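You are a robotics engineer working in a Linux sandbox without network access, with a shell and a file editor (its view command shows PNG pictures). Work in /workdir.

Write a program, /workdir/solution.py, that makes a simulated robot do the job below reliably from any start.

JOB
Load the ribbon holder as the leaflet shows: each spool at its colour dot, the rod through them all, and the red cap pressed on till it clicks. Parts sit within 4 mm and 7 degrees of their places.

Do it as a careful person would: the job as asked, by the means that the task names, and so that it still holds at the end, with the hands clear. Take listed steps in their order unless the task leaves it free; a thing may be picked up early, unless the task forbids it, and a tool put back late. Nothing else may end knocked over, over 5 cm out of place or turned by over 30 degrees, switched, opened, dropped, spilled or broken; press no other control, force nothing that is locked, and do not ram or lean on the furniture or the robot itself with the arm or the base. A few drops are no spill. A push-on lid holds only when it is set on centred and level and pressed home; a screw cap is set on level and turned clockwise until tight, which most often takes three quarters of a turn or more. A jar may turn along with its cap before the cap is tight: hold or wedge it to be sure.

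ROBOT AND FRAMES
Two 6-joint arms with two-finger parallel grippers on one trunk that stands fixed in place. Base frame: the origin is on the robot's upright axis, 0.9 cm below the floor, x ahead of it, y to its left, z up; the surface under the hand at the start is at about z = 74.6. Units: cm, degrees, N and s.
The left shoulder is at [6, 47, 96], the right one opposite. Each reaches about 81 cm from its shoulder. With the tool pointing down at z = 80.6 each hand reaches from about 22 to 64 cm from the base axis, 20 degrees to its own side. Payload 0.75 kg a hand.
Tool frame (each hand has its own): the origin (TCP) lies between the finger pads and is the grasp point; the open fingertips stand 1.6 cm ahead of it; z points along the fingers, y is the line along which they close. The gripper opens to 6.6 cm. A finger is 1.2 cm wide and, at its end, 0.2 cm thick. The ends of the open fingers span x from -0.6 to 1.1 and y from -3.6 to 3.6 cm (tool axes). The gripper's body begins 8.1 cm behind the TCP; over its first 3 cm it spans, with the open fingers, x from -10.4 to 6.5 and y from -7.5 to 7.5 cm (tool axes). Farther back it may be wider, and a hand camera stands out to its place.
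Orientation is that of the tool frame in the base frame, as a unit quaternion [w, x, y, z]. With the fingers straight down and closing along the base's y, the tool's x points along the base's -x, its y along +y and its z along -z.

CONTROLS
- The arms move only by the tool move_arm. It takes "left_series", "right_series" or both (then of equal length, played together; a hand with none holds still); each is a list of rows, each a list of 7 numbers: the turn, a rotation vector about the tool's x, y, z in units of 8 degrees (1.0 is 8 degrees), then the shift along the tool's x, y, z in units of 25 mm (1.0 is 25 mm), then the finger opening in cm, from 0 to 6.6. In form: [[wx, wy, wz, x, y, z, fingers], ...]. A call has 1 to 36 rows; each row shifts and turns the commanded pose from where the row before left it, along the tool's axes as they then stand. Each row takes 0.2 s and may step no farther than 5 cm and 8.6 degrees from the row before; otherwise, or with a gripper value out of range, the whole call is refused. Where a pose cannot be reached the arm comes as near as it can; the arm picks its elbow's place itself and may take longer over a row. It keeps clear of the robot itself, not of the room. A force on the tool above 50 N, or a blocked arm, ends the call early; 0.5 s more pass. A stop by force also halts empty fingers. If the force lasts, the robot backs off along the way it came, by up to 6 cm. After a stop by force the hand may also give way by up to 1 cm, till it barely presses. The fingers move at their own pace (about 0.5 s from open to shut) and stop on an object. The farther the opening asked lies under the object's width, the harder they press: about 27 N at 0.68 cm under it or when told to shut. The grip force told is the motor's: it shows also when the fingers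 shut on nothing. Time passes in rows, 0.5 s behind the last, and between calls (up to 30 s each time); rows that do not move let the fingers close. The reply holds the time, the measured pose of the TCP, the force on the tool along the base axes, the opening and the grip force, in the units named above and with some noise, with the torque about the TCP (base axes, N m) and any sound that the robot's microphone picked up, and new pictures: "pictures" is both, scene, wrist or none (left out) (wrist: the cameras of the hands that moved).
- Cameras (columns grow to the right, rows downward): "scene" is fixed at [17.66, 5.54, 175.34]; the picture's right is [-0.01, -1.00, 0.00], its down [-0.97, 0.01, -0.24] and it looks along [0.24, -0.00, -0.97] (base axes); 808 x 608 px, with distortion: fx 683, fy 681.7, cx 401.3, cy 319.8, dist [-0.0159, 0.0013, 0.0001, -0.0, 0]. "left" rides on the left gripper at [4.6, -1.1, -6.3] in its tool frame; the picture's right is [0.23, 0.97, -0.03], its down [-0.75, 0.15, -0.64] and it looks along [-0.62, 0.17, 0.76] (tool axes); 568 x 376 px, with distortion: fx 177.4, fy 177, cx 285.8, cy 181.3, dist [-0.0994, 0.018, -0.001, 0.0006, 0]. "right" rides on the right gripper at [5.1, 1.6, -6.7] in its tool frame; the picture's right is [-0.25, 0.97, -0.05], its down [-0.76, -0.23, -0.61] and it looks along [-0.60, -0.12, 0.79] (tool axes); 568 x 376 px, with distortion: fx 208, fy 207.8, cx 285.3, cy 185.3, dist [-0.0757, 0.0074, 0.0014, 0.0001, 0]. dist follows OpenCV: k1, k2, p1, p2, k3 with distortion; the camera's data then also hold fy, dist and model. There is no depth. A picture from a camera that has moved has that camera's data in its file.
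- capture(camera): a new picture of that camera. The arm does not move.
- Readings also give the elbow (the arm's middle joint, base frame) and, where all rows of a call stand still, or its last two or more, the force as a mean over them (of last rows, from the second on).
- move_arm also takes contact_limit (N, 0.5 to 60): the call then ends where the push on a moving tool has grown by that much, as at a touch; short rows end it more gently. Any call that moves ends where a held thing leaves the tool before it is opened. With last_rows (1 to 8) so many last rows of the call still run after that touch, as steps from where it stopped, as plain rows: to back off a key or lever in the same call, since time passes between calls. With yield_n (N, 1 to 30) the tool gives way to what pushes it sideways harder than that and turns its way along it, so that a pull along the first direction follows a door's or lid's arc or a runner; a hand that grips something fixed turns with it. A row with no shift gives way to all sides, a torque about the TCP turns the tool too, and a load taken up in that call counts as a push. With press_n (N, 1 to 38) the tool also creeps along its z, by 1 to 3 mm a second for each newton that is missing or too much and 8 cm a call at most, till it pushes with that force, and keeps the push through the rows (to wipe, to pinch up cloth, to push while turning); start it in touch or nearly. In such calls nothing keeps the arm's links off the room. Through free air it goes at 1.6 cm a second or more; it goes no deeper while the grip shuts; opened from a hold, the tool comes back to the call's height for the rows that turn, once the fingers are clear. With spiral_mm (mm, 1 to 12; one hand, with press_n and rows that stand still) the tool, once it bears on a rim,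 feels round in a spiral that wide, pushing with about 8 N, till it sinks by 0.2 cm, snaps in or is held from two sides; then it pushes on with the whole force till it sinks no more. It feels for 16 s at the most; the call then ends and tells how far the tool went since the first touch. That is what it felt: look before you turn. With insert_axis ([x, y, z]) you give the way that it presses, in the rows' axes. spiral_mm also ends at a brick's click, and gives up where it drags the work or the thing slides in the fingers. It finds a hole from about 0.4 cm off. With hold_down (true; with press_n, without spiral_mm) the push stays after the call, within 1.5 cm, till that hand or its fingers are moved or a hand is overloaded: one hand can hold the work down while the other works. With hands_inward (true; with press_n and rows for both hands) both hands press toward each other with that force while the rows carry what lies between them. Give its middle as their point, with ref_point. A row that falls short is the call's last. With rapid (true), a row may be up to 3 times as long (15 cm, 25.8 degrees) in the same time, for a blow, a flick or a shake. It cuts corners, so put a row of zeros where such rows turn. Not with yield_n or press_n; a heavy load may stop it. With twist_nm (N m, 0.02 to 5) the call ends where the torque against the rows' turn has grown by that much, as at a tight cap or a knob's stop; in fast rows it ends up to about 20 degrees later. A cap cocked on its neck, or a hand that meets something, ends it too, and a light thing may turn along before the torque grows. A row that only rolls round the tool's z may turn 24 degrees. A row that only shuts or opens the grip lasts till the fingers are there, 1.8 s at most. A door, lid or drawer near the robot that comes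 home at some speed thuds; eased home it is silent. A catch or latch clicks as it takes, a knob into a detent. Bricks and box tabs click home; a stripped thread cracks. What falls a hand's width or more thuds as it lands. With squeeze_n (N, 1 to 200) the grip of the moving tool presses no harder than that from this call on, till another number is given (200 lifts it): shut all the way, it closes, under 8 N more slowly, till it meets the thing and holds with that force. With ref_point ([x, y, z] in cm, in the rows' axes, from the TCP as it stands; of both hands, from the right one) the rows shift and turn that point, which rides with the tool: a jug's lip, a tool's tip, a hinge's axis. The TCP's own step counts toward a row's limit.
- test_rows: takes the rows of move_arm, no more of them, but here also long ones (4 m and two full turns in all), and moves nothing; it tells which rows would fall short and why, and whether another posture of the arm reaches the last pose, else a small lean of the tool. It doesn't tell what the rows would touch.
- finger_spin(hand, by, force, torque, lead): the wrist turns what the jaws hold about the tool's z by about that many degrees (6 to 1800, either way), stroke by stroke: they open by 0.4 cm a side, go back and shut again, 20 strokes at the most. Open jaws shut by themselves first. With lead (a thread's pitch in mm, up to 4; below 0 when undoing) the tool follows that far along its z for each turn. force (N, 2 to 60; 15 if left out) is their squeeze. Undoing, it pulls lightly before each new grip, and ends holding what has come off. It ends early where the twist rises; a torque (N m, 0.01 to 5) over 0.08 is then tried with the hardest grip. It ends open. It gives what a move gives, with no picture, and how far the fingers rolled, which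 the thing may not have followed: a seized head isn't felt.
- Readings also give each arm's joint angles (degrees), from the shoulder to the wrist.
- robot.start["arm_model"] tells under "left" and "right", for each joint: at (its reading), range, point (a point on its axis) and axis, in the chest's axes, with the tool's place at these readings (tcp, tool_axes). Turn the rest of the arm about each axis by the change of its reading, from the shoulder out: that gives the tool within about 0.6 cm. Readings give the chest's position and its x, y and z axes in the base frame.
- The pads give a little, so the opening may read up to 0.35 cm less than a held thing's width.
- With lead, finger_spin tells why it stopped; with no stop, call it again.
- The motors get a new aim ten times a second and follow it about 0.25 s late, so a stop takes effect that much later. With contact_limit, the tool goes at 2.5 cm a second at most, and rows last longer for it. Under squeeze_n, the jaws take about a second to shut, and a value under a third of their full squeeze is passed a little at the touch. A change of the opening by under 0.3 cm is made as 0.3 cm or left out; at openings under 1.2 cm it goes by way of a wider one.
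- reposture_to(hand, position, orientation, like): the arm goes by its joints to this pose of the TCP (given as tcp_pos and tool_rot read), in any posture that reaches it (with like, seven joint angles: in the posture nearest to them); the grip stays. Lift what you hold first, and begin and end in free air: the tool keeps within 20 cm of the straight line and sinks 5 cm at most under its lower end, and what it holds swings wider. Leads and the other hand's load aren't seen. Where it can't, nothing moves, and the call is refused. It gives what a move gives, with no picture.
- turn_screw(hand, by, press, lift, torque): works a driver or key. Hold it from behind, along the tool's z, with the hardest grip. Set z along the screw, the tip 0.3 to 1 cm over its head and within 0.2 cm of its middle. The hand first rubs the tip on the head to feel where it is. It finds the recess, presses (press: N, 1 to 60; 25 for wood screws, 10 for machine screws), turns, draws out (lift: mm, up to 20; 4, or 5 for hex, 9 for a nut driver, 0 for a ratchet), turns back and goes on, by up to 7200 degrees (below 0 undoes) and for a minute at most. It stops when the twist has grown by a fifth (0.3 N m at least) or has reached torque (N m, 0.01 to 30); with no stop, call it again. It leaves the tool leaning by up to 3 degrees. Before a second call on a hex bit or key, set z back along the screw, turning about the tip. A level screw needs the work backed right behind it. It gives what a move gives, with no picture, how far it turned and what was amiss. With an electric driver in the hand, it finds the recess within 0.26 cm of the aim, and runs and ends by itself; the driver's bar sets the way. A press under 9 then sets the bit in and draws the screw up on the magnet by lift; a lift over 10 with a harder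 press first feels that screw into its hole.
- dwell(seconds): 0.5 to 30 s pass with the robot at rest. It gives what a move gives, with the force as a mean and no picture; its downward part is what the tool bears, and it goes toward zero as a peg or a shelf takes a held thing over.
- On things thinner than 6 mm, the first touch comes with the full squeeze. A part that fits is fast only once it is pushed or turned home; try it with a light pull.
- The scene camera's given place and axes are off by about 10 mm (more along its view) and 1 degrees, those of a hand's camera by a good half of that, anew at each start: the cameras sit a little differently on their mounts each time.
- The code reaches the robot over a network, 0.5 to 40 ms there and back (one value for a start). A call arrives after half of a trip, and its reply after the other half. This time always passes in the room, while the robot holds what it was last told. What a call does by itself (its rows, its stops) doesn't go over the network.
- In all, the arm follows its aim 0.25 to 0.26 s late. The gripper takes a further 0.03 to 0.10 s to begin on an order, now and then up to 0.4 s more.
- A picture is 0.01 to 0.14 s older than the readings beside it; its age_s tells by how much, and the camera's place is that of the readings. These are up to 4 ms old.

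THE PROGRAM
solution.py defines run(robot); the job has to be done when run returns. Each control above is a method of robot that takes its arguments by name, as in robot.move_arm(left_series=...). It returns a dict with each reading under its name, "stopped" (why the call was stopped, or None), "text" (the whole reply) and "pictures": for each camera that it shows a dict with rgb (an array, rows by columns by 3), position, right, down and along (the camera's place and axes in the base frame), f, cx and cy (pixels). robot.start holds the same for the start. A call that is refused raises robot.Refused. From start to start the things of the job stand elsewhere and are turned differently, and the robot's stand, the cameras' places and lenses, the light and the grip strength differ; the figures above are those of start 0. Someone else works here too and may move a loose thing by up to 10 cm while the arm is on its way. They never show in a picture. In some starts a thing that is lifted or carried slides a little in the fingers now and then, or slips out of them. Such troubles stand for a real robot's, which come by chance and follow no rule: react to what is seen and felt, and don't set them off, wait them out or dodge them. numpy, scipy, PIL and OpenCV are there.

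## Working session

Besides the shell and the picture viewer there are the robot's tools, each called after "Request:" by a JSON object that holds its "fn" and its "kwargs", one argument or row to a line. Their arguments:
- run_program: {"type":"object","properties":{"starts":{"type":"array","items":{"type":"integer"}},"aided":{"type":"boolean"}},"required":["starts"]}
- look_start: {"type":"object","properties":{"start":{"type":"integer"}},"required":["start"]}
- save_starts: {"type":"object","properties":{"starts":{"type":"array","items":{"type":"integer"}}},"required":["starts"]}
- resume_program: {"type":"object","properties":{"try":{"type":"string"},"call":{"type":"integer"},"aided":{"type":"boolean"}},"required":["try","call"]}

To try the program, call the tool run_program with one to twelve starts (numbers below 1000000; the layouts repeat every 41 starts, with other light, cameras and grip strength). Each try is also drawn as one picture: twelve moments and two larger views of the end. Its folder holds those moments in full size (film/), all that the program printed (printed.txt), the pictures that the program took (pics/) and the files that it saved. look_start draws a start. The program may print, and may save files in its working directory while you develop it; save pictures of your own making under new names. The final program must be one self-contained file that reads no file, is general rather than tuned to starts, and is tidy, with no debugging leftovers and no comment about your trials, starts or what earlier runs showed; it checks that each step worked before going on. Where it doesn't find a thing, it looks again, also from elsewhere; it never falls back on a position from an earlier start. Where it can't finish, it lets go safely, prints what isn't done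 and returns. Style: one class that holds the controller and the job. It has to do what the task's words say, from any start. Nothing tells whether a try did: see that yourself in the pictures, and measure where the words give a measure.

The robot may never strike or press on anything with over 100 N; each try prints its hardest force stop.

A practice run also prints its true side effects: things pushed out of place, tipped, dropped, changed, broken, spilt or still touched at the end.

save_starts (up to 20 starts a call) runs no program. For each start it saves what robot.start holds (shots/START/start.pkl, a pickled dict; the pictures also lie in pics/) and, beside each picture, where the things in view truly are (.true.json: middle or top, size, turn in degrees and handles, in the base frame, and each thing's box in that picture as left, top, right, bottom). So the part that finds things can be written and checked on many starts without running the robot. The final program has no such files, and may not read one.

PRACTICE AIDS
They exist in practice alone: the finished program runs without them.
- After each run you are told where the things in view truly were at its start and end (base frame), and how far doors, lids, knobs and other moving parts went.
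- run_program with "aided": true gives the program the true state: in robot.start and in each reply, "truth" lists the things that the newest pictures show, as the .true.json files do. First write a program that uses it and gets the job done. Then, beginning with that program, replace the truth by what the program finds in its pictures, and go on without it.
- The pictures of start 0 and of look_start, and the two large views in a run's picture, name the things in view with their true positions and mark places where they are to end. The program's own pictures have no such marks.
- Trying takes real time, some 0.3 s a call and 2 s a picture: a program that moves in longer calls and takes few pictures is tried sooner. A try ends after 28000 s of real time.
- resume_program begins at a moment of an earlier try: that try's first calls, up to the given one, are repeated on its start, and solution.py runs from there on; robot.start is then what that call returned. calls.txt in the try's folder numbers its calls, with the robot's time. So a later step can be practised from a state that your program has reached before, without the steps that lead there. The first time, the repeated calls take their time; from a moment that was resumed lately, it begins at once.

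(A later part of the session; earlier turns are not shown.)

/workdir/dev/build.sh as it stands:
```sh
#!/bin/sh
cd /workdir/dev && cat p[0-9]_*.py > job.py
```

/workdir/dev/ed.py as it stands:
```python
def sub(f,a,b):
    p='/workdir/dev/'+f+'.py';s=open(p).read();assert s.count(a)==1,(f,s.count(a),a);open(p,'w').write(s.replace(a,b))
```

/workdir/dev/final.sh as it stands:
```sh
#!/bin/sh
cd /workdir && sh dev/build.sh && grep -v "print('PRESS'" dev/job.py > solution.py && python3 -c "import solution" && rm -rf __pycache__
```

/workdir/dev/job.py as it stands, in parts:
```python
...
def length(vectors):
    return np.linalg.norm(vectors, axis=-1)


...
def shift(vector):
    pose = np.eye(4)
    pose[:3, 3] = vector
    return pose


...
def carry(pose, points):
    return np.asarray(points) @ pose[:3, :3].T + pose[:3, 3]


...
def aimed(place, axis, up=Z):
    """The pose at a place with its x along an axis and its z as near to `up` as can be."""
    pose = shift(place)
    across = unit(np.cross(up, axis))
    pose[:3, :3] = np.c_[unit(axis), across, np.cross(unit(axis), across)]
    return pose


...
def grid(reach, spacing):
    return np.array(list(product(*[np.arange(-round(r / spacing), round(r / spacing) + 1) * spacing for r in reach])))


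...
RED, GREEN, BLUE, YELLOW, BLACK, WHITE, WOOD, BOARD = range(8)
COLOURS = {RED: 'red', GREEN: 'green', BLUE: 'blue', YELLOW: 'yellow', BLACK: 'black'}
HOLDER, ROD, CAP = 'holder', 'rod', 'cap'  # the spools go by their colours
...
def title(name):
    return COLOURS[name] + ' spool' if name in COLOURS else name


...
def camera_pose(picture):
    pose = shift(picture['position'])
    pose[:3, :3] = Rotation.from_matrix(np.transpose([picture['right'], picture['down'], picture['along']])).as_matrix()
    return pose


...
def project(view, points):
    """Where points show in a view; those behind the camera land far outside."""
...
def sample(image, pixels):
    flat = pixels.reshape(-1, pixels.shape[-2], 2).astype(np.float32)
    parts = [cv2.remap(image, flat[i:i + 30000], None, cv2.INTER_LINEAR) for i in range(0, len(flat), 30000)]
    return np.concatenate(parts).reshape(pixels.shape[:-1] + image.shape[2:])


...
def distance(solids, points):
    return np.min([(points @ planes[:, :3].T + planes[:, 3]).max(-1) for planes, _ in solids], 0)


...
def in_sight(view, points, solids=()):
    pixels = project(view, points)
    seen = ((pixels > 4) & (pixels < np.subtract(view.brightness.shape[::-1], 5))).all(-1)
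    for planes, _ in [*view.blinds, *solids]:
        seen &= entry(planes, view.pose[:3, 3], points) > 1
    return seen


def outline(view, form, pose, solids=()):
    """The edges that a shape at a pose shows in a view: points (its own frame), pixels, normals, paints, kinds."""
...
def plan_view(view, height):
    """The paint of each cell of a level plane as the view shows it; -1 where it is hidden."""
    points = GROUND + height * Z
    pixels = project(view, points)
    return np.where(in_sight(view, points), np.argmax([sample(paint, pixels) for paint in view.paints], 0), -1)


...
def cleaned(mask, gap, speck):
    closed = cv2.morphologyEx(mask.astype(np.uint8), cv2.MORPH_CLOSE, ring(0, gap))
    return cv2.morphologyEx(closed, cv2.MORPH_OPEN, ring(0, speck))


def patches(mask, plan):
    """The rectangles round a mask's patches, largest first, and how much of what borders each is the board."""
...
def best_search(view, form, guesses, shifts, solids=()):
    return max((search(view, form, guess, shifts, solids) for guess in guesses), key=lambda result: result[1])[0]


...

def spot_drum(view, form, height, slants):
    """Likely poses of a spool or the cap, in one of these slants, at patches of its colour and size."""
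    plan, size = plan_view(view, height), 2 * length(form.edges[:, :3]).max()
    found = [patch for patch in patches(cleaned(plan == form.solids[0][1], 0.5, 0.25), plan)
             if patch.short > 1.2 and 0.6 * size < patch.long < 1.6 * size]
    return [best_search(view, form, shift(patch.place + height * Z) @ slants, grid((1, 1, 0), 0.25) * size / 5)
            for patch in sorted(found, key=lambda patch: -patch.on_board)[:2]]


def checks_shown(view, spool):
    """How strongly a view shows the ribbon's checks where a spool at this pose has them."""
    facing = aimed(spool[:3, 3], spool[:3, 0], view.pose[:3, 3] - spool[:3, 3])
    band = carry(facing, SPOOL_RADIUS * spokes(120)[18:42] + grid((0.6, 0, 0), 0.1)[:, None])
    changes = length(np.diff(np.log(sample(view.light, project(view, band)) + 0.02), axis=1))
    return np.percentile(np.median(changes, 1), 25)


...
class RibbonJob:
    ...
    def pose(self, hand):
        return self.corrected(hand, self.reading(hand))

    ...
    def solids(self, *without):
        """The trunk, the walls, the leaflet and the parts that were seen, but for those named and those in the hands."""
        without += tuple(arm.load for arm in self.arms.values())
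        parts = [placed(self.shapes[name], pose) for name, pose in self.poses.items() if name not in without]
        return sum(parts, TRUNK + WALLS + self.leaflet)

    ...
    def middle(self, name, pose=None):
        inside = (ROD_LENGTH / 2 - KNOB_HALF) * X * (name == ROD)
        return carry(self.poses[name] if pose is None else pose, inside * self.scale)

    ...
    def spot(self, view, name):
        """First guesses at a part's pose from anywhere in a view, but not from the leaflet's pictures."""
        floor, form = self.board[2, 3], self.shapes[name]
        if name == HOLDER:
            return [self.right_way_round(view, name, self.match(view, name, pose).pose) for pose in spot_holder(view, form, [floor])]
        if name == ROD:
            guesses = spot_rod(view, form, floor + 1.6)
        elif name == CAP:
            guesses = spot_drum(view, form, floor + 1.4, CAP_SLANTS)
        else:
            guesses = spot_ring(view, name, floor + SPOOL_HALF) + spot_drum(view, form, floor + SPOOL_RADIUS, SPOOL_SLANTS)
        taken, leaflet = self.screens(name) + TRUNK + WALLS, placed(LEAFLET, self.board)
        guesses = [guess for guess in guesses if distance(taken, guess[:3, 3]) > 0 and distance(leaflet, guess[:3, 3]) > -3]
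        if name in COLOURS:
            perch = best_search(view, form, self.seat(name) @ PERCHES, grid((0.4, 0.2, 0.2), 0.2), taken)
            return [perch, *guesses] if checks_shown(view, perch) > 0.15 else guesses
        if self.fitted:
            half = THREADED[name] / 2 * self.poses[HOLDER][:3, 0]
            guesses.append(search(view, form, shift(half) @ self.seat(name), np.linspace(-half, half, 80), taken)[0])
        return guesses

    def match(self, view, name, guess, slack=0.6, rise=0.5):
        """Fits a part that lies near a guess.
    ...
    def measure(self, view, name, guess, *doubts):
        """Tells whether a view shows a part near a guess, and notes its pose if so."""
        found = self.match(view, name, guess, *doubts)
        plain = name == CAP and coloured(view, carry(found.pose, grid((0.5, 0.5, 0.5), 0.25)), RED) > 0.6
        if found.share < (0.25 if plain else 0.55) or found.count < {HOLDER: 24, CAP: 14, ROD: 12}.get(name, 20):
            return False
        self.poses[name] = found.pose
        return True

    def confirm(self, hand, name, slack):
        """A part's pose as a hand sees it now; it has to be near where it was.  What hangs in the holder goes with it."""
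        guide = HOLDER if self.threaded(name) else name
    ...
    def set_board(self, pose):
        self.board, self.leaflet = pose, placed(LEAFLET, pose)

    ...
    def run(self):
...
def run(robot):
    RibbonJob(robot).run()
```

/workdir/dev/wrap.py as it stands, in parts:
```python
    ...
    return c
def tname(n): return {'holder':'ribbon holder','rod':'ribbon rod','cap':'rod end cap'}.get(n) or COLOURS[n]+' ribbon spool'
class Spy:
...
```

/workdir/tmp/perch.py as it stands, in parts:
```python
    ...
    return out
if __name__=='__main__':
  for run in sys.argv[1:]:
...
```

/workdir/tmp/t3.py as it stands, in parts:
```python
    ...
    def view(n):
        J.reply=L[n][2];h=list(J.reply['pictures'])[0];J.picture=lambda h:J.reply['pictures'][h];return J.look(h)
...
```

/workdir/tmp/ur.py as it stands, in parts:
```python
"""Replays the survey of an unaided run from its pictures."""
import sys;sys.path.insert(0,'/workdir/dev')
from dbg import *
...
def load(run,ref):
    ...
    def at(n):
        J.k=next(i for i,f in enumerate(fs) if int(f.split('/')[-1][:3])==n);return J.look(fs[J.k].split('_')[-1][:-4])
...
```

View /workdir/tmp/v.png

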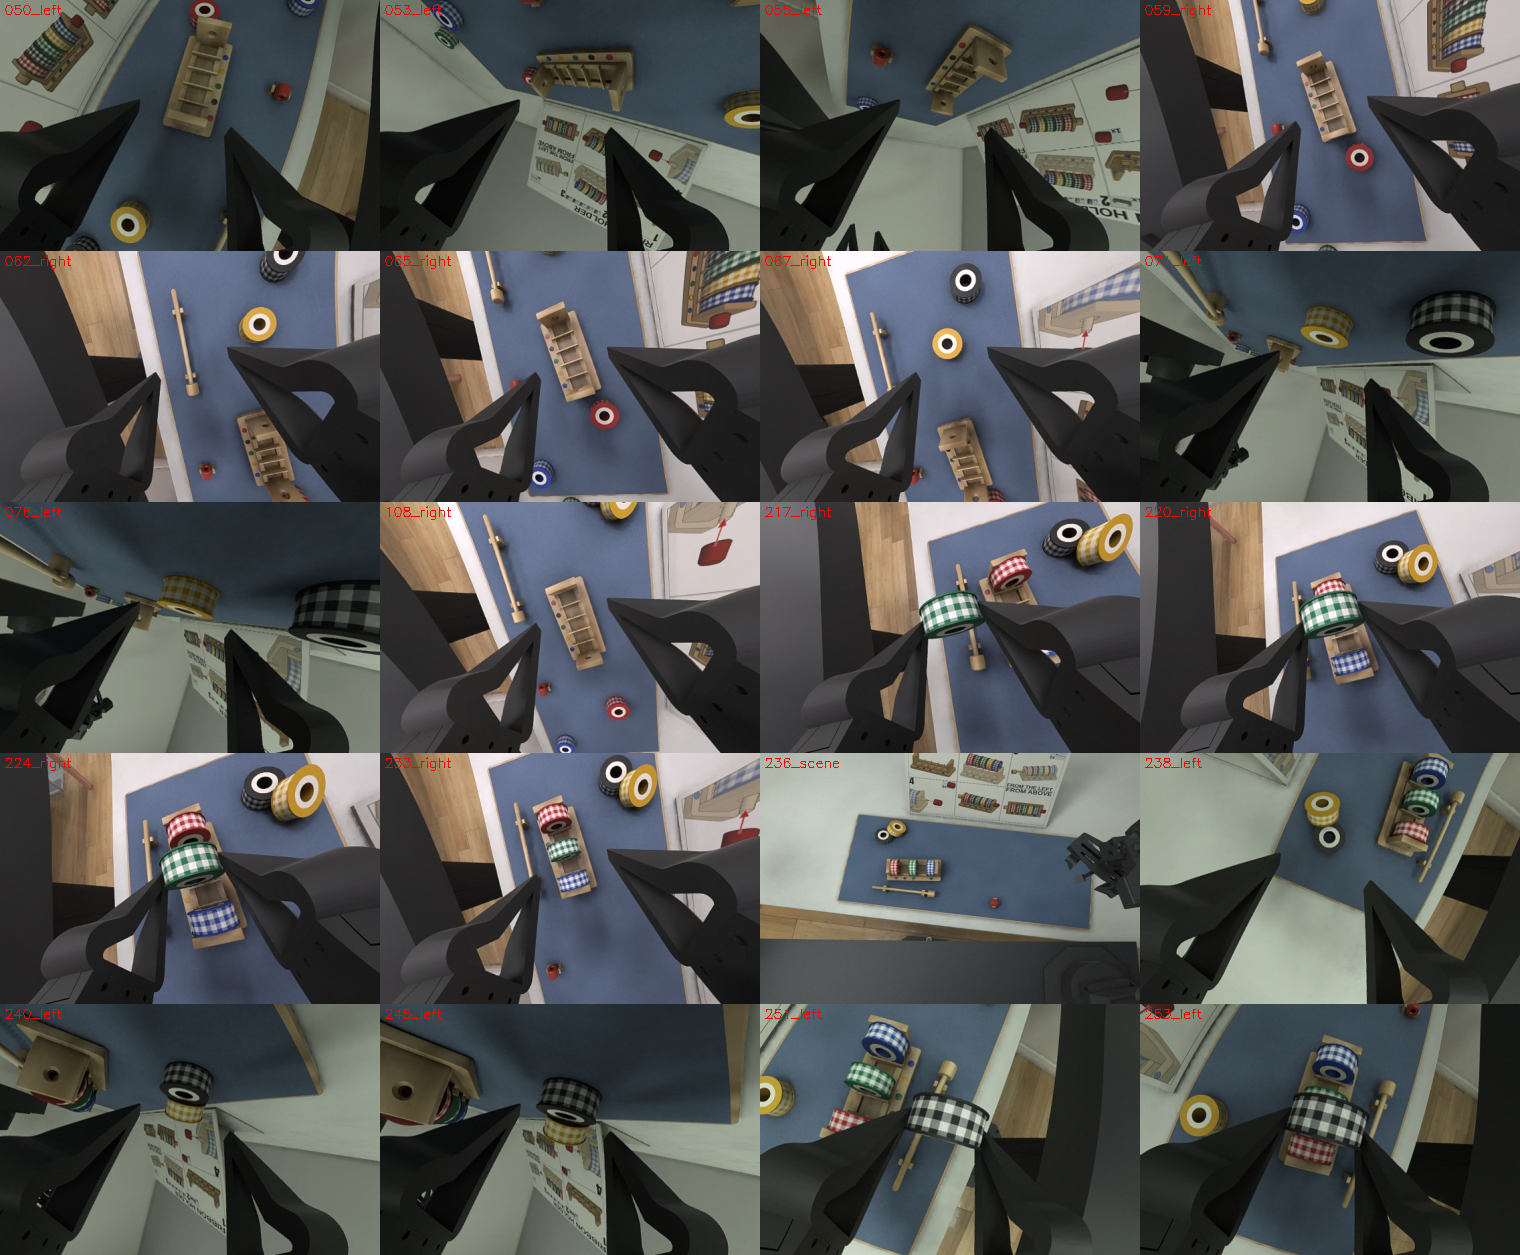

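```bash
cd /workdir && cat > tmp/t420.py <<'EOF'
import sys;sys.path.insert(0,'/workdir/tmp')
from ur import *
import ur
old=RibbonJob.see
keep={}
def see(self,view,name):
    r=old(self,view,name)
    if r:
        f=self.match(view,name,self.poses[name])
        print(title(name),view.hand,self.middle(name).round(1),self.poses[name][:3,0].round(2),'count',f.count,'share',round(f.share,2),'px',project(view,self.middle(name)).round(), 'checks', round(float(checks_shown(view,self.poses[name])),3))
        keep[name]=view
    return r
RibbonJob.see=see
J=load('034_420','420')
v=keep[BLACK]
im=np.uint8(255*v.light**(1/2.2))[...,::-1].copy()
im=cv2.resize(im,None,fx=2,fy=2)
for p in outline(v,J.shapes[BLACK],J.poses[BLACK])[1]: cv2.circle(im,tuple(map(int,p*2)),1,(0,0,255))
cv2.imwrite('tmp/v.png',im)
EOF
rm -f tmp/v.png; python3 tmp/t420.py
```

```text
rod right [33.3 -1.  75. ] [0.12 0.99 0.  ] count 115 share 0.78 px [198.  46.] checks 0.119
cap right [ 29.8 -26.   74.6] [ 0.06  1.   -0.  ] count 30 share 0.91 px [204. 193.] checks 0.265
red spool right [ 44.7 -36.4  74.1] [-0.02  0.01  1.  ] count 145 share 0.91 px [327. 233.] checks 0.086
green spool left [ 31.1 -56.4  73.4] [-0.  0.  1.] count 92 share 0.66 px [100.  57.] checks 0.162
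blue spool right [ 28.  -45.9  74.3] [-0.   -0.01  1.  ] count 66 share 0.76 px [236. 326.] checks 0.313
yellow spool left [45.1 -1.9 74.3] [ 0.01 -0.    1.  ] count 91 share 0.99 px [555. 165.] checks 0.096
black spool left [ 72.4 -47.7  75. ] [ 0.43  0.9  -0.  ] count 52 share 0.58 px [253. 189.] checks 0.099
```

View /workdir/tmp/v.png

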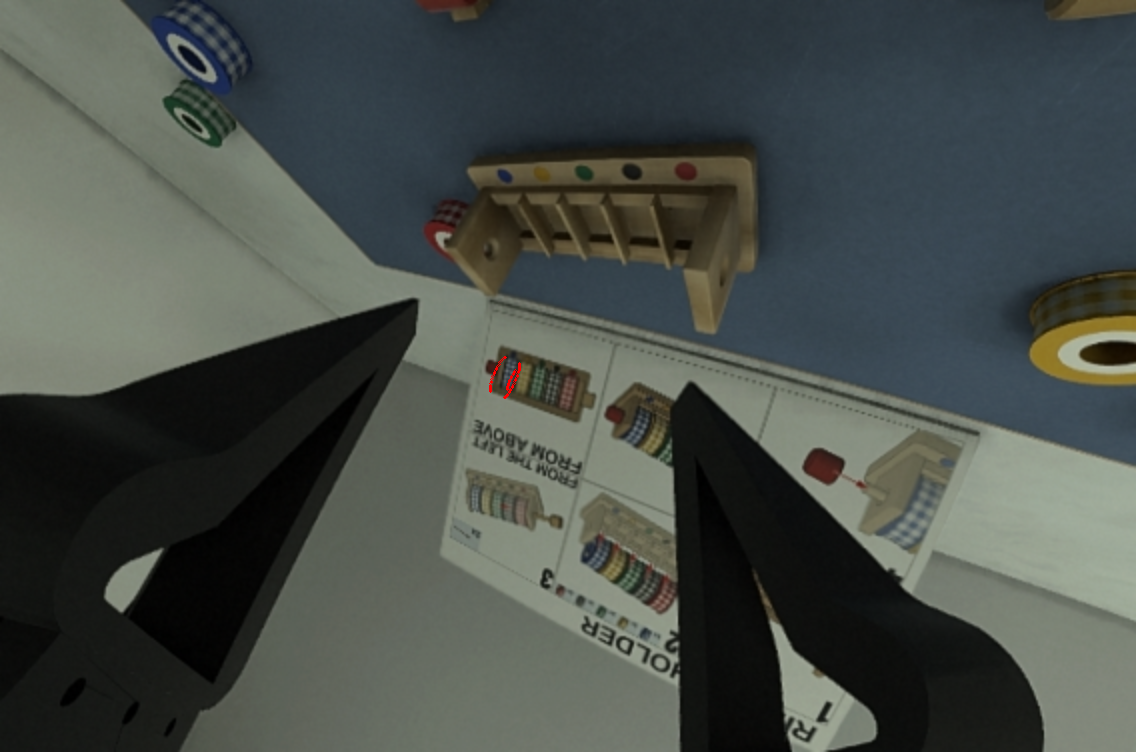

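Request:
{"fn": "save_starts", "kwargs": {
  "starts": [414,415,416,417,418,419,421,422,423,424,425,426,427,428,429,430,431,432,433,434]
}}

```text
shots/414: start.pkl, pics/000_scene.true.json, pics/000_right.true.json, pics/000_left.true.json
shots/415: start.pkl, pics/000_scene.true.json, pics/000_right.true.json, pics/000_left.true.json
shots/416: start.pkl, pics/000_scene.true.json, pics/000_right.true.json, pics/000_left.true.json
shots/417: start.pkl, pics/000_scene.true.json, pics/000_right.true.json, pics/000_left.true.json
shots/418: start.pkl, pics/000_scene.true.json, pics/000_right.true.json, pics/000_left.true.json
shots/419: start.pkl, pics/000_scene.true.json, pics/000_right.true.json, pics/000_left.true.json
shots/421: start.pkl, pics/000_scene.true.json, pics/000_right.true.json, pics/000_left.true.json
shots/422: start.pkl, pics/000_scene.true.json, pics/000_right.true.json, pics/000_left.true.json
shots/423: start.pkl, pics/000_scene.true.json, pics/000_right.true.json, pics/000_left.true.json
shots/424: start.pkl, pics/000_scene.true.json, pics/000_right.true.json, pics/000_left.true.json
shots/425: start.pkl, pics/000_scene.true.json, pics/000_right.true.json, pics/000_left.true.json
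shots/426: start.pkl, pics/000_scene.true.json, pics/000_right.true.json, pics/000_left.true.json
shots/427: start.pkl, pics/000_scene.true.json, pics/000_right.true.json, pics/000_left.true.json
shots/428: start.pkl, pics/000_scene.true.json, pics/000_right.true.json, pics/000_left.true.json
shots/429: start.pkl, pics/000_scene.true.json, pics/000_right.true.json, pics/000_left.true.json
shots/430: start.pkl, pics/000_scene.true.json, pics/000_right.true.json, pics/000_left.true.json
shots/431: start.pkl, pics/000_scene.true.json, pics/000_right.true.json, pics/000_left.true.json
shots/432: start.pkl, pics/000_scene.true.json, pics/000_right.true.json, pics/000_left.true.json
shots/433: start.pkl, pics/000_scene.true.json, pics/000_right.true.json, pics/000_left.true.json
shots/434: start.pkl, pics/000_scene.true.json, pics/000_right.true.json, pics/000_left.true.json
```

```bash
cd /workdir && nproc && cat > tmp/tsv.py <<'EOF'
import sys;sys.path.insert(0,'/workdir/tmp')
from ur import *
from multiprocessing import Pool
def one(run):
    s=run.split('_')[1]
    try: J=load(run,s)
    except Exception as e: return f'{run} replay failed {e!r}'
    T={}
    for f in glob.glob(f'shots/{s}/pics/*.true.json'):
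        d=json.load(open(f))
        for t in (d if isinstance(d,list) else d['things']): T[t['name']]=t
    out=[]
    for n in (ROD,CAP,*COLOURS):
        key={ROD:'ribbon rod',CAP:'rod end cap'}.get(n) or COLOURS[n]+' ribbon spool'
        if n not in J.poses: out.append(f'{title(n)}:unseen');continue
        if key not in T: out.append(f'{title(n)}:?{J.middle(n).round()}');continue
        e=length(J.middle(n)[:2]-T[key]['middle'][:2])
        if e>2: out.append(f'{title(n)}:OFF {e:.1f} at {J.middle(n).round()}')
    return run+' '+' '.join(out)
if __name__=='__main__':
    runs=[d.split('/')[1].replace('_start','_') for r in sys.argv[1:] for d in sorted(glob.glob(f'runs/{r}_start*'))]
    for r in Pool(4).imap(one,runs): print(r,flush=True)
EOF
export OMP_NUM_THREADS=1; echo BEFORE; timeout 280 python3 tmp/tsv.py 034 035 036
python3 - <<'EOF'
import sys,glob;sys.path.insert(0,'/workdir/dev')
old="""        guesses = [guess for guess in guesses if distance(taken, guess[:3, 3]) > 0 and distance(leaflet, guess[:3, 3]) > -3]
"""
new="""        guesses = [guess for guess in guesses if distance(taken, guess[:3, 3]) > 0
                   and distance(leaflet, np.linspace(view.pose[:3, 3], guess[:3, 3])).min() > -3]
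"""
for f in glob.glob('/workdir/dev/p[0-9]_*.py'):
    s=open(f).read()
    if old in s: open(f,'w').write(s.replace(old,new));print('edited',f)
EOF
sh dev/build.sh; echo AFTER; timeout 280 python3 tmp/tsv.py 034 035 036
```

```text
2
BEFORE
edited /workdir/dev/p6_look.py
AFTERmultiprocessing.pool.RemoteTraceback: 
"""
Traceback (most recent call last):
  File "/workdir/tmp/tsv.py", line 17, in one
    e=length(J.middle(n)[:2]-T[key]['middle'][:2])
                             ~~~~~~^^^^^^^^^^
KeyError: 'middle'
"""

The above exception was the direct cause of the following exception:

Traceback (most recent call last):
  File "/workdir/tmp/tsv.py", line 22, in <module>
    for r in Pool(4).imap(one,runs): print(r,flush=True)
             ~~~~~~~~~~~~^^^^^^^^^^
KeyError: 'middle'
multiprocessing.pool.RemoteTraceback: 
"""
Traceback (most recent call last):
  File "/workdir/tmp/tsv.py", line 17, in one
    e=length(J.middle(n)[:2]-T[key]['middle'][:2])
                             ~~~~~~^^^^^^^^^^
KeyError: 'middle'
"""

The above exception was the direct cause of the following exception:

Traceback (most recent call last):
  File "/workdir/tmp/tsv.py", line 22, in <module>
    for r in Pool(4).imap(one,runs): print(r,flush=True)
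             ~~~~~~~~~~~~^^^^^^^^^^
KeyError: 'middle'
```

```bash
cd /workdir && head -c 400 shots/420/pics/000_scene.true.json; echo; python3 - <<'EOF'
s=open('tmp/tsv.py').read()
s=s.replace("T[key]['middle'][:2]","next(v for k,v in T[key].items() if isinstance(v,list) and len(v)==3 and 'size' not in k)[:2]").replace('Pool(4)','Pool(2)')
open('tmp/tsv.py','w').write(s)
EOF
export OMP_NUM_THREADS=1; echo AFTER; timeout 270 python3 tmp/tsv.py 034 035 036; cp tmp/final_034.py dev/job.py; echo BEFORE; timeout 270 python3 tmp/tsv.py 034 035 036; sh dev/build.sh
```

```text
{"time_s": 0.0, "things": [{"name": "ribbon holder", "centre": [42.2, -24.3, 75.8], "size": [15.3, 7.1, 5.8], "yaw": -89.0, "tilt": 0, "foot_top_z": [72.9, 78.7], "box": [425, 247, 540, 301]}, {"name": "red ribbon spool", "centre": [44.8, -36.6, 73.9], "size": [5.1, 5.1, 2.1], "yaw": 61.0, "tilt": 0, "foot_top_z": [72.9, 75.0], "box": [552, 237, 592, 276]}, {"name": "black ribbon spool", "centre":
AFTER
034_414 
034_415 blue spool:unseen
034_416 
034_417 
034_418 
034_419 blue spool:OFF 2.1 at [67. 18. 73.] yellow spool:unseen
034_420 black spool:OFF 32.0 at [ 24. -10.  76.]
035_421 rod:unseen green spool:unseen blue spool:unseen
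035_422 
035_423 
035_424 black spool:unseen
035_425 yellow spool:OFF 4.3 at [ 42. -45.  76.]
035_426 yellow spool:unseen
035_427 yellow spool:unseen
036_428 rod:OFF 2.0 at [41.  6. 82.]
036_429 rod:unseen red spool:OFF 4.5 at [55. 13. 78.]
036_430 rod:unseen
036_431 
036_432 rod:unseen
036_433 black spool:unseen
036_434 
BEFORE
034_414 
034_415 blue spool:unseen
034_416 
034_417 
034_418 
034_419 blue spool:OFF 2.1 at [67. 18. 73.] yellow spool:unseen
034_420 black spool:OFF 58.0 at [ 72. -48.  75.]
035_421 rod:unseen green spool:unseen blue spool:unseen
035_422 red spool:OFF 42.8 at [83. 18. 76.]
035_423 cap:OFF 43.8 at [ 76. -22.  82.]
035_424 black spool:unseen
035_425 yellow spool:OFF 4.3 at [ 42. -45.  76.]
035_426 cap:OFF 40.2 at [ 69. -28.  77.] yellow spool:unseen
035_427 yellow spool:unseen
036_428 rod:OFF 2.0 at [41.  6. 82.]
036_429 rod:unseen red spool:OFF 4.5 at [55. 13. 78.]
036_430 rod:unseen
036_431 cap:OFF 61.9 at [89. -2. 77.]
036_432 rod:unseen
036_433 black spool:unseen
036_434 
```

```bash
cd /workdir && cat > tmp/t420.py <<'EOF'
import sys;sys.path.insert(0,'/workdir/tmp')
from ur import *
old=RibbonJob.see
keep={}
def see(self,view,name):
    r=old(self,view,name)
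    if r and name==want:
        f=self.match(view,name,self.poses[name])
        print(title(name),view.hand,self.middle(name).round(1),self.poses[name][:3,0].round(2),'count',f.count,'share',round(f.share,2),'dist',length(view.pose[:3,3]-self.middle(name)).round(), 'checks', round(float(checks_shown(view,self.poses[name])),3))
        keep[name]=view
    return r
RibbonJob.see=see
I=[]
for run,want in (('034_420',BLACK),('035_425',YELLOW),('036_429',RED),('034_419',BLUE)):
    J=load(run,run[-3:]);v=keep[want]
    im=np.uint8(255*v.light**(1/2.2))[...,::-1].copy()
    im=cv2.resize(im,None,fx=1.3,fy=1.3)
    for p in outline(v,J.shapes[want],J.poses[want])[1]: cv2.circle(im,tuple(map(int,p*1.3)),0,(255,0,255))
    I.append(im)
cv2.imwrite('tmp/v.png',np.vstack([np.hstack(I[:2]),np.hstack(I[2:])]))
EOF
rm -f tmp/v.png; python3 tmp/t420.py
```

```text
black spool left [ 24.3 -10.4  75.9] [-0.79  0.1   0.6 ] count 35 share 0.83 dist 23.0 checks 0.009
yellow spool left [ 41.7 -44.6  75.9] [ 0.04 -0.44  0.9 ] count 31 share 0.56 dist 42.0 checks 0.169
red spool right [54.8 13.4 77.7] [0.18 0.38 0.91] count 41 share 0.57 dist 49.0 checks 0.054
blue spool left [67.2 18.4 73.1] [ 0.04 -0.05  1.  ] count 36 share 0.62 dist 36.0 checks 0.19
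```

View /workdir/tmp/v.png

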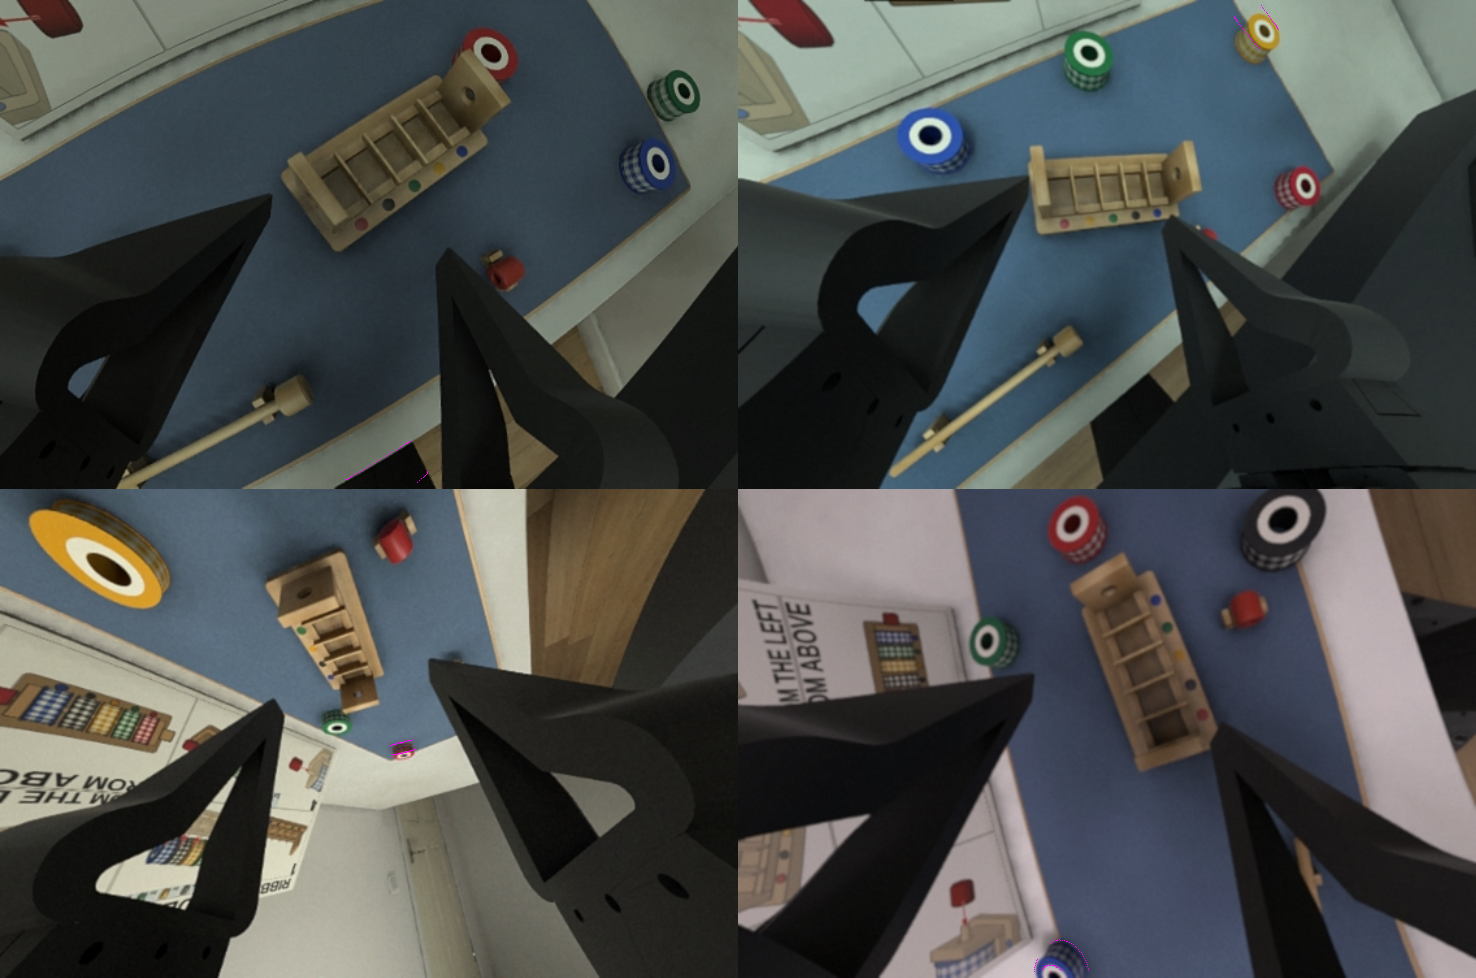

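```bash
cd /workdir && cat > tmp/tfp.py <<'EOF'
import sys;sys.path.insert(0,'/workdir/tmp')
from ur import *
from multiprocessing import Pool
import copy
def one(run):
    s=run.split('_')[1]
    V=[]
    old=RibbonJob.circle_holder
    def ch(self):
        r=old(self);V.extend(r);return r
    RibbonJob.circle_holder=ch
    try: J=load(run,s)
    except Exception: return []
    finally: RibbonJob.circle_holder=old
    T={t['name']:t for f in glob.glob(f'shots/{s}/pics/*.true.json') for t in json.load(open(f))['things']}
    out=[];P=dict(J.poses)
    for n in (CAP,*COLOURS):
        key={CAP:'rod end cap'}.get(n) or COLOURS[n]+' ribbon spool'
        if key not in T: continue
        for k,v in enumerate(V):
            if n not in (BLACK,CAP) and (k+n)%3: continue
            J.poses={a:b for a,b in P.items() if a!=n};J.set_board(J.board)
            if J.see(v,n):
                p=J.poses[n];f=J.match(v,n,p)
                pts=carry(p,grid((0.6,1.4,1.4),0.2));pts=pts[in_sight(v,pts)]
                b=np.ptp(np.percentile(sample(v.brightness,project(v,pts)),[5,95])) if len(pts) else -1
                out.append((run,title(n),k,round(float(length(p[:2,3]-T[key]['centre'][:2])),1),f.count,round(f.share,2),bool(in_sight(v,p[None,:3,3])[0]),round(float(b),2),round(abs(p[2,0]),2),round(float(length(v.pose[:3,3]-p[:3,3]))),p[:3,3].round().tolist()))
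    return out
if __name__=='__main__':
    runs=[d.split('/')[1].replace('_start','_') for r in sys.argv[1:] for d in sorted(glob.glob(f'runs/{r}_start*'))]
    R=sum(Pool(2).map(one,runs),[]);pickle.dump(R,open('tmp/fp.pkl','wb'))
    print(len(R),'sightings; run name view err count share insight spread flat dist place')
    for r in R:
        if r[3]>3: print(*r)
    G=[r for r in R if r[3]<=3]
    print('good',len(G),'middle out of sight',sum(not r[6] for r in G),'spool not flat',sum(r[8]<.95 for r in G if r[1]!='cap'))
    for n in set(r[1] for r in G): print(n,np.percentile([r[7] for r in G if r[1]==n],[0,1,5,50]))
EOF
OMP_NUM_THREADS=1 timeout 570 python3 tmp/tfp.py 034 035 036
```

```text
(no output)
```

```bash
cd /workdir && OMP_NUM_THREADS=1 OPENBLAS_NUM_THREADS=1 python3 tmp/tfp.py 034 035 036 > tmp/fp.txt 2>&1; cat tmp/fp.txt
```

```text
Still running in the background as job /tmp/bash_jobs.1000/b29e80718ed4 (pid 17186).
```

```bash
cd /workdir && cat tmp/fp.txt
```

```text
588 sightings; run name view err count share insight spread flat dist place
034_420 black spool 9 32.0 35 0.83 True 0.11 0.6 23 [24.0, -10.0, 76.0]
035_421 black spool 7 36.2 38 0.61 True 0.32 0.42 21 [25.0, -6.0, 73.0]
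035_423 black spool 0 20.5 67 0.85 True 0.08 0.49 35 [35.0, 15.0, 85.0]
035_425 yellow spool 9 4.3 31 0.56 True 1.11 0.9 42 [42.0, -45.0, 76.0]
035_427 black spool 5 47.4 35 0.67 True 0.08 0.0 29 [23.0, -6.0, 75.0]
035_427 black spool 6 3.8 54 1.0 False 1.17 1.0 41 [61.0, -27.0, 74.0]
035_427 black spool 9 4.6 58 0.95 True 1.23 1.0 43 [62.0, -26.0, 74.0]
036_431 cap 6 42.9 38 0.59 True 1.0 0.0 49 [65.0, -31.0, 77.0]
036_433 black spool 14 8.1 27 0.79 True 0.16 0.9 46 [52.0, -28.0, 77.0]
036_434 black spool 3 16.8 42 1.0 True 0.13 0.69 40 [22.0, 28.0, 71.0]
good 578 middle out of sight 13 spool not flat 5
green spool [0.29 0.47 0.82 2.  ]
yellow spool [0.27 0.59 0.99 1.61]
red spool [1.01 1.04 1.21 1.87]
cap [0.28 0.31 0.52 0.78]
black spool [0.73 0.94 1.17 2.16]
blue spool [1.   1.01 1.13 1.82]
```

```bash
cd /workdir && python3 - <<'EOF'
import glob
old='''def spot_drum(view, form, height, slants):
    """Likely poses of a spool or the cap, in one of these slants, at patches of its colour and size."""
    plan, size = plan_view(view, height), 2 * length(form.edges[:, :3]).max()
    found = [patch for patch in patches(cleaned(plan == form.solids[0][1], 0.5, 0.25), plan)
             if patch.short > 1.2 and 0.6 * size < patch.long < 1.6 * size]
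    return [best_search(view, form, shift(patch.place + height * Z) @ slants, grid((1, 1, 0), 0.25) * size / 5)
            for patch in sorted(found, key=lambda patch: -patch.on_board)[:2]]
'''
new='''def mottled(view, spool):
    """Tells whether a view shows both light and dark on a spool at this pose, unlike on the robot's own black parts."""
    points = carry(spool, grid((0.6, 1.4, 1.4), 0.2))
    brightness = sample(view.brightness, project(view, points))[in_sight(view, points)]
    return len(brightness) > 0 and np.ptp(np.percentile(brightness, [5, 95])) > 0.45


def spot_drum(view, form, height, slants):
    """Likely poses of a spool or the cap, in one of these slants, at patches of its colour and size."""
    plan, paint, size = plan_view(view, height), form.solids[0][1], 2 * length(form.edges[:, :3]).max()
    found = [patch for patch in patches(cleaned(plan == paint, 0.5, 0.25), plan)
             if patch.short > 1.2 and 0.6 * size < patch.long < 1.6 * size]
    poses = [best_search(view, form, shift(patch.place + height * Z) @ slants, grid((1, 1, 0), 0.25) * size / 5)
             for patch in sorted(found, key=lambda patch: -patch.on_board)[:2]]
    return [pose for pose in poses if paint != BLACK or mottled(view, pose)]
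'''
for f in glob.glob('/workdir/dev/p[0-9]_*.py'):
    s=open(f).read()
    if old in s: open(f,'w').write(s.replace(old,new));print('edited',f)
s=open('tmp/tfp.py').read().replace("for n in (CAP,*COLOURS):","for n in (BLACK,):").replace("tmp/fp.pkl","tmp/fp2.pkl")
open('tmp/tfp2.py','w').write(s)
import pickle
print('black good before',sum(r[1]=='black spool' and r[3]<=3 for r in pickle.load(open('tmp/fp.pkl','rb'))))
EOF
sh dev/build.sh; OMP_NUM_THREADS=1 OPENBLAS_NUM_THREADS=1 timeout 560 python3 tmp/tfp2.py 034 035 036
```

```text
edited /workdir/dev/p4_spot.py
black good before 150
155 sightings; run name view err count share insight spread flat dist place
035_421 black spool 7 36.2 38 0.61 True 0.32 0.42 21 [25.0, -6.0, 73.0]
035_423 black spool 0 20.5 67 0.85 True 0.08 0.49 35 [35.0, 15.0, 85.0]
035_427 black spool 6 3.8 54 1.0 False 1.17 1.0 41 [61.0, -27.0, 74.0]
035_427 black spool 9 4.6 58 0.95 True 1.23 1.0 43 [62.0, -26.0, 74.0]
036_434 black spool 3 16.8 42 1.0 True 0.13 0.69 40 [22.0, 28.0, 71.0]
good 150 middle out of sight 1 spool not flat 0
black spool [0.73 0.94 1.17 2.16]
```

```bash
cd /workdir && python3 - <<'EOF'
import sys;sys.path.insert(0,'/workdir/dev')
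from ed import sub
sub('p4_spot','''    plan, paint, size = plan_view(view, height), form.solids[0][1], 2 * length(form.edges[:, :3]).max()
    found = [patch for patch in patches(cleaned(plan == paint, 0.5, 0.25), plan)
             if patch.short > 1.2 and 0.6 * size < patch.long < 1.6 * size]
    poses = [best_search(view, form, shift(patch.place + height * Z) @ slants, grid((1, 1, 0), 0.25) * size / 5)
             for patch in sorted(found, key=lambda patch: -patch.on_board)[:2]]
    return [pose for pose in poses if paint != BLACK or mottled(view, pose)]
''','''    plan, size = plan_view(view, height), 2 * length(form.edges[:, :3]).max()
    found = [patch for patch in patches(cleaned(plan == form.solids[0][1], 0.5, 0.25), plan)
             if patch.short > 1.2 and 0.6 * size < patch.long < 1.6 * size]
    return [best_search(view, form, shift(patch.place + height * Z) @ slants, grid((1, 1, 0), 0.25) * size / 5)
            for patch in sorted(found, key=lambda patch: -patch.on_board)[:2]]
''')
sub('p6_look','''            return False
        self.poses[name] = found.pose
        return True
''','''            return False
        if name == BLACK and not mottled(view, found.pose):
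            return False
        self.poses[name] = found.pose
        return True
''')
EOF
sh dev/build.sh
cat > tmp/tfp3.py <<'EOF'
import sys;sys.path.insert(0,'/workdir/tmp')
from ur import *
from multiprocessing import Pool
def one(run):
    s=run.split('_')[1];J=load(run,s);out=[]
    T={t['name']:t for f in glob.glob(f'shots/{s}/pics/*.true.json') for t in json.load(open(f))['things']}
    c=np.array(T['black ribbon spool']['centre']);J.poses={}
    for f in J.fs[J.k:]:
        if 'scene' in f or length(json.load(open(f[:-3]+'json'))['position']-c)>24: continue
        v=J.at(int(f.split('/')[-1][:3]));r=J.match(v,BLACK,aimed(c,Z,X),1.5)
        if r.share>.55 and r.count>=20:
            pts=carry(r.pose,grid((0.6,1.4,1.4),0.2));b=sample(v.brightness,project(v,pts))[in_sight(v,pts)]
            out.append((f.split('/')[-1][:5],round(float(length(v.pose[:3,3]-c))),r.count,round(float(np.ptp(np.percentile(b,[5,95]))),2) if len(b) else -1))
    return run+' '+str(out)
if __name__=='__main__':
    runs=[d.split('/')[1].replace('_start','_') for r in sys.argv[1:] for d in sorted(glob.glob(f'runs/{r}_start*'))]
    for r in Pool(2).imap(one,runs): print(r,flush=True)
EOF
export OMP_NUM_THREADS=1 OPENBLAS_NUM_THREADS=1; timeout 250 python3 tmp/tfp3.py 034 035 036; timeout 320 python3 tmp/tfp2.py 034 035 036
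```

```text
034_414 [('063_r', 24, 149, 2.21), ('124_r', 19, 137, 1.84), ('127_r', 18, 74, 1.59), ('227_r', 21, 160, 1.81), ('229_r', 15, 148, 2.41), ('232_r', 12, 138, 2.13)]
034_415 [('125_r', 21, 157, 1.83), ('129_r', 15, 137, 2.3), ('132_r', 11, 118, 1.94)]
034_416 [('208_r', 21, 160, 1.44), ('210_r', 13, 129, 1.82), ('213_r', 10, 120, 1.87)]
034_417 [('105_l', 22, 160, 2.09), ('108_l', 20, 98, 1.75), ('196_l', 21, 160, 1.57), ('198_l', 14, 148, 2.23), ('201_l', 11, 132, 2.27)]
034_418 [('161_l', 21, 160, 1.64), ('163_l', 15, 148, 2.21), ('167_l', 11, 135, 2.29)]
034_419 [('069_r', 22, 152, 2.48), ('074_r', 21, 156, 2.49), ('139_l', 23, 145, 2.23), ('144_l', 24, 160, 2.29), ('187_r', 22, 157, 1.83), ('190_r', 15, 120, 1.64), ('193_r', 12, 117, 1.78)]
034_420 [('067_r', 24, 160, 2.48), ('071_l', 13, 138, 2.12), ('076_l', 11, 60, 1.63), ('150_r', 21, 20, 1.27), ('206_r', 25, 46, 2.48), ('211_r', 23, 55, 2.44), ('220_r', 25, 56, 2.5), ('224_r', 23, 57, 2.43), ('238_l', 24, 139, 1.71), ('240_l', 15, 120, 1.73), ('245_l', 12, 71, 1.35)]
035_421 [('161_r', 21, 154, 1.97), ('163_r', 13, 148, 2.11), ('168_r', 10, 128, 1.92)]
035_422 [('132_r', 22, 156, 1.9), ('135_r', 15, 131, 2.0), ('139_r', 12, 94, 1.94)]
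035_423 [('163_l', 21, 160, 1.73), ('165_l', 14, 144, 2.1), ('169_l', 11, 125, 1.85)]
035_424 [('086_l', 22, 160, 2.49), ('089_l', 6, 40, 0.02), ('181_l', 23, 160, 1.65), ('183_l', 15, 137, 2.48), ('186_l', 11, 117, 2.3)]
035_425 [('231_l', 22, 160, 1.61), ('234_l', 16, 142, 2.13), ('237_l', 13, 137, 1.93)]
035_426 [('077_r', 23, 160, 2.14), ('101_r', 24, 118, 2.29), ('106_r', 23, 104, 1.56), ('112_r', 21, 70, 1.27), ('133_r', 24, 108, 2.29), ('166_r', 24, 102, 2.33), ('190_l', 23, 22, -1), ('203_r', 21, 157, 1.82), ('205_r', 14, 142, 2.21), ('209_r', 12, 101, 2.06)]
035_427 [('098_r', 23, 148, 2.4), ('100_r', 20, 138, 1.73), ('104_r', 18, 54, 1.77), ('131_r', 20, 158, 2.08), ('134_r', 13, 143, 2.38), ('138_r', 10, 137, 2.21)]
036_428 [('179_r', 21, 153, 1.83), ('182_r', 15, 144, 2.18), ('185_r', 11, 138, 2.33)]
036_429 [('210_r', 22, 159, 1.85), ('214_r', 15, 131, 1.83), ('218_r', 12, 116, 1.85)]
036_430 [('120_l', 21, 160, 1.95), ('123_l', 16, 144, 2.13), ('127_l', 13, 133, 1.87)]
036_431 [('063_l', 22, 45, 1.25), ('067_r', 25, 45, 1.92), ('086_l', 23, 58, 1.26), ('104_r', 21, 143, 2.43), ('110_r', 19, 148, 2.46), ('119_l', 22, 58, 1.26), ('138_r', 25, 160, 2.5), ('143_r', 23, 157, 2.45), ('153_l', 22, 49, 1.21), ('185_l', 22, 50, 1.2), ('187_l', 22, 160, 1.85), ('189_l', 14, 137, 1.93), ('193_l', 11, 88, 1.59)]
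```

```bash
cd /workdir && sh dev/final.sh && diff tmp/final_034.py solution.py; cp solution.py tmp/final_037.py
```

```text
519a520,526
> def mottled(view, spool):
>     """Tells whether a view shows both light and dark on a spool at this pose, unlike on the robot's own black parts."""
>     points = carry(spool, grid((0.6, 1.4, 1.4), 0.2))
>     brightness = sample(view.brightness, project(view, points))[in_sight(view, points)]
>     return len(brightness) > 0 and np.ptp(np.percentile(brightness, [5, 95])) > 0.45
> 
> 
839c846,847
<         guesses = [guess for guess in guesses if distance(taken, guess[:3, 3]) > 0 and distance(leaflet, guess[:3, 3]) > -3]
---
>         guesses = [guess for guess in guesses if distance(taken, guess[:3, 3]) > 0
>                    and distance(leaflet, np.linspace(view.pose[:3, 3], guess[:3, 3])).min() > -3]
864a873,874
>             return False
>         if name == BLACK and not mottled(view, found.pose):
```

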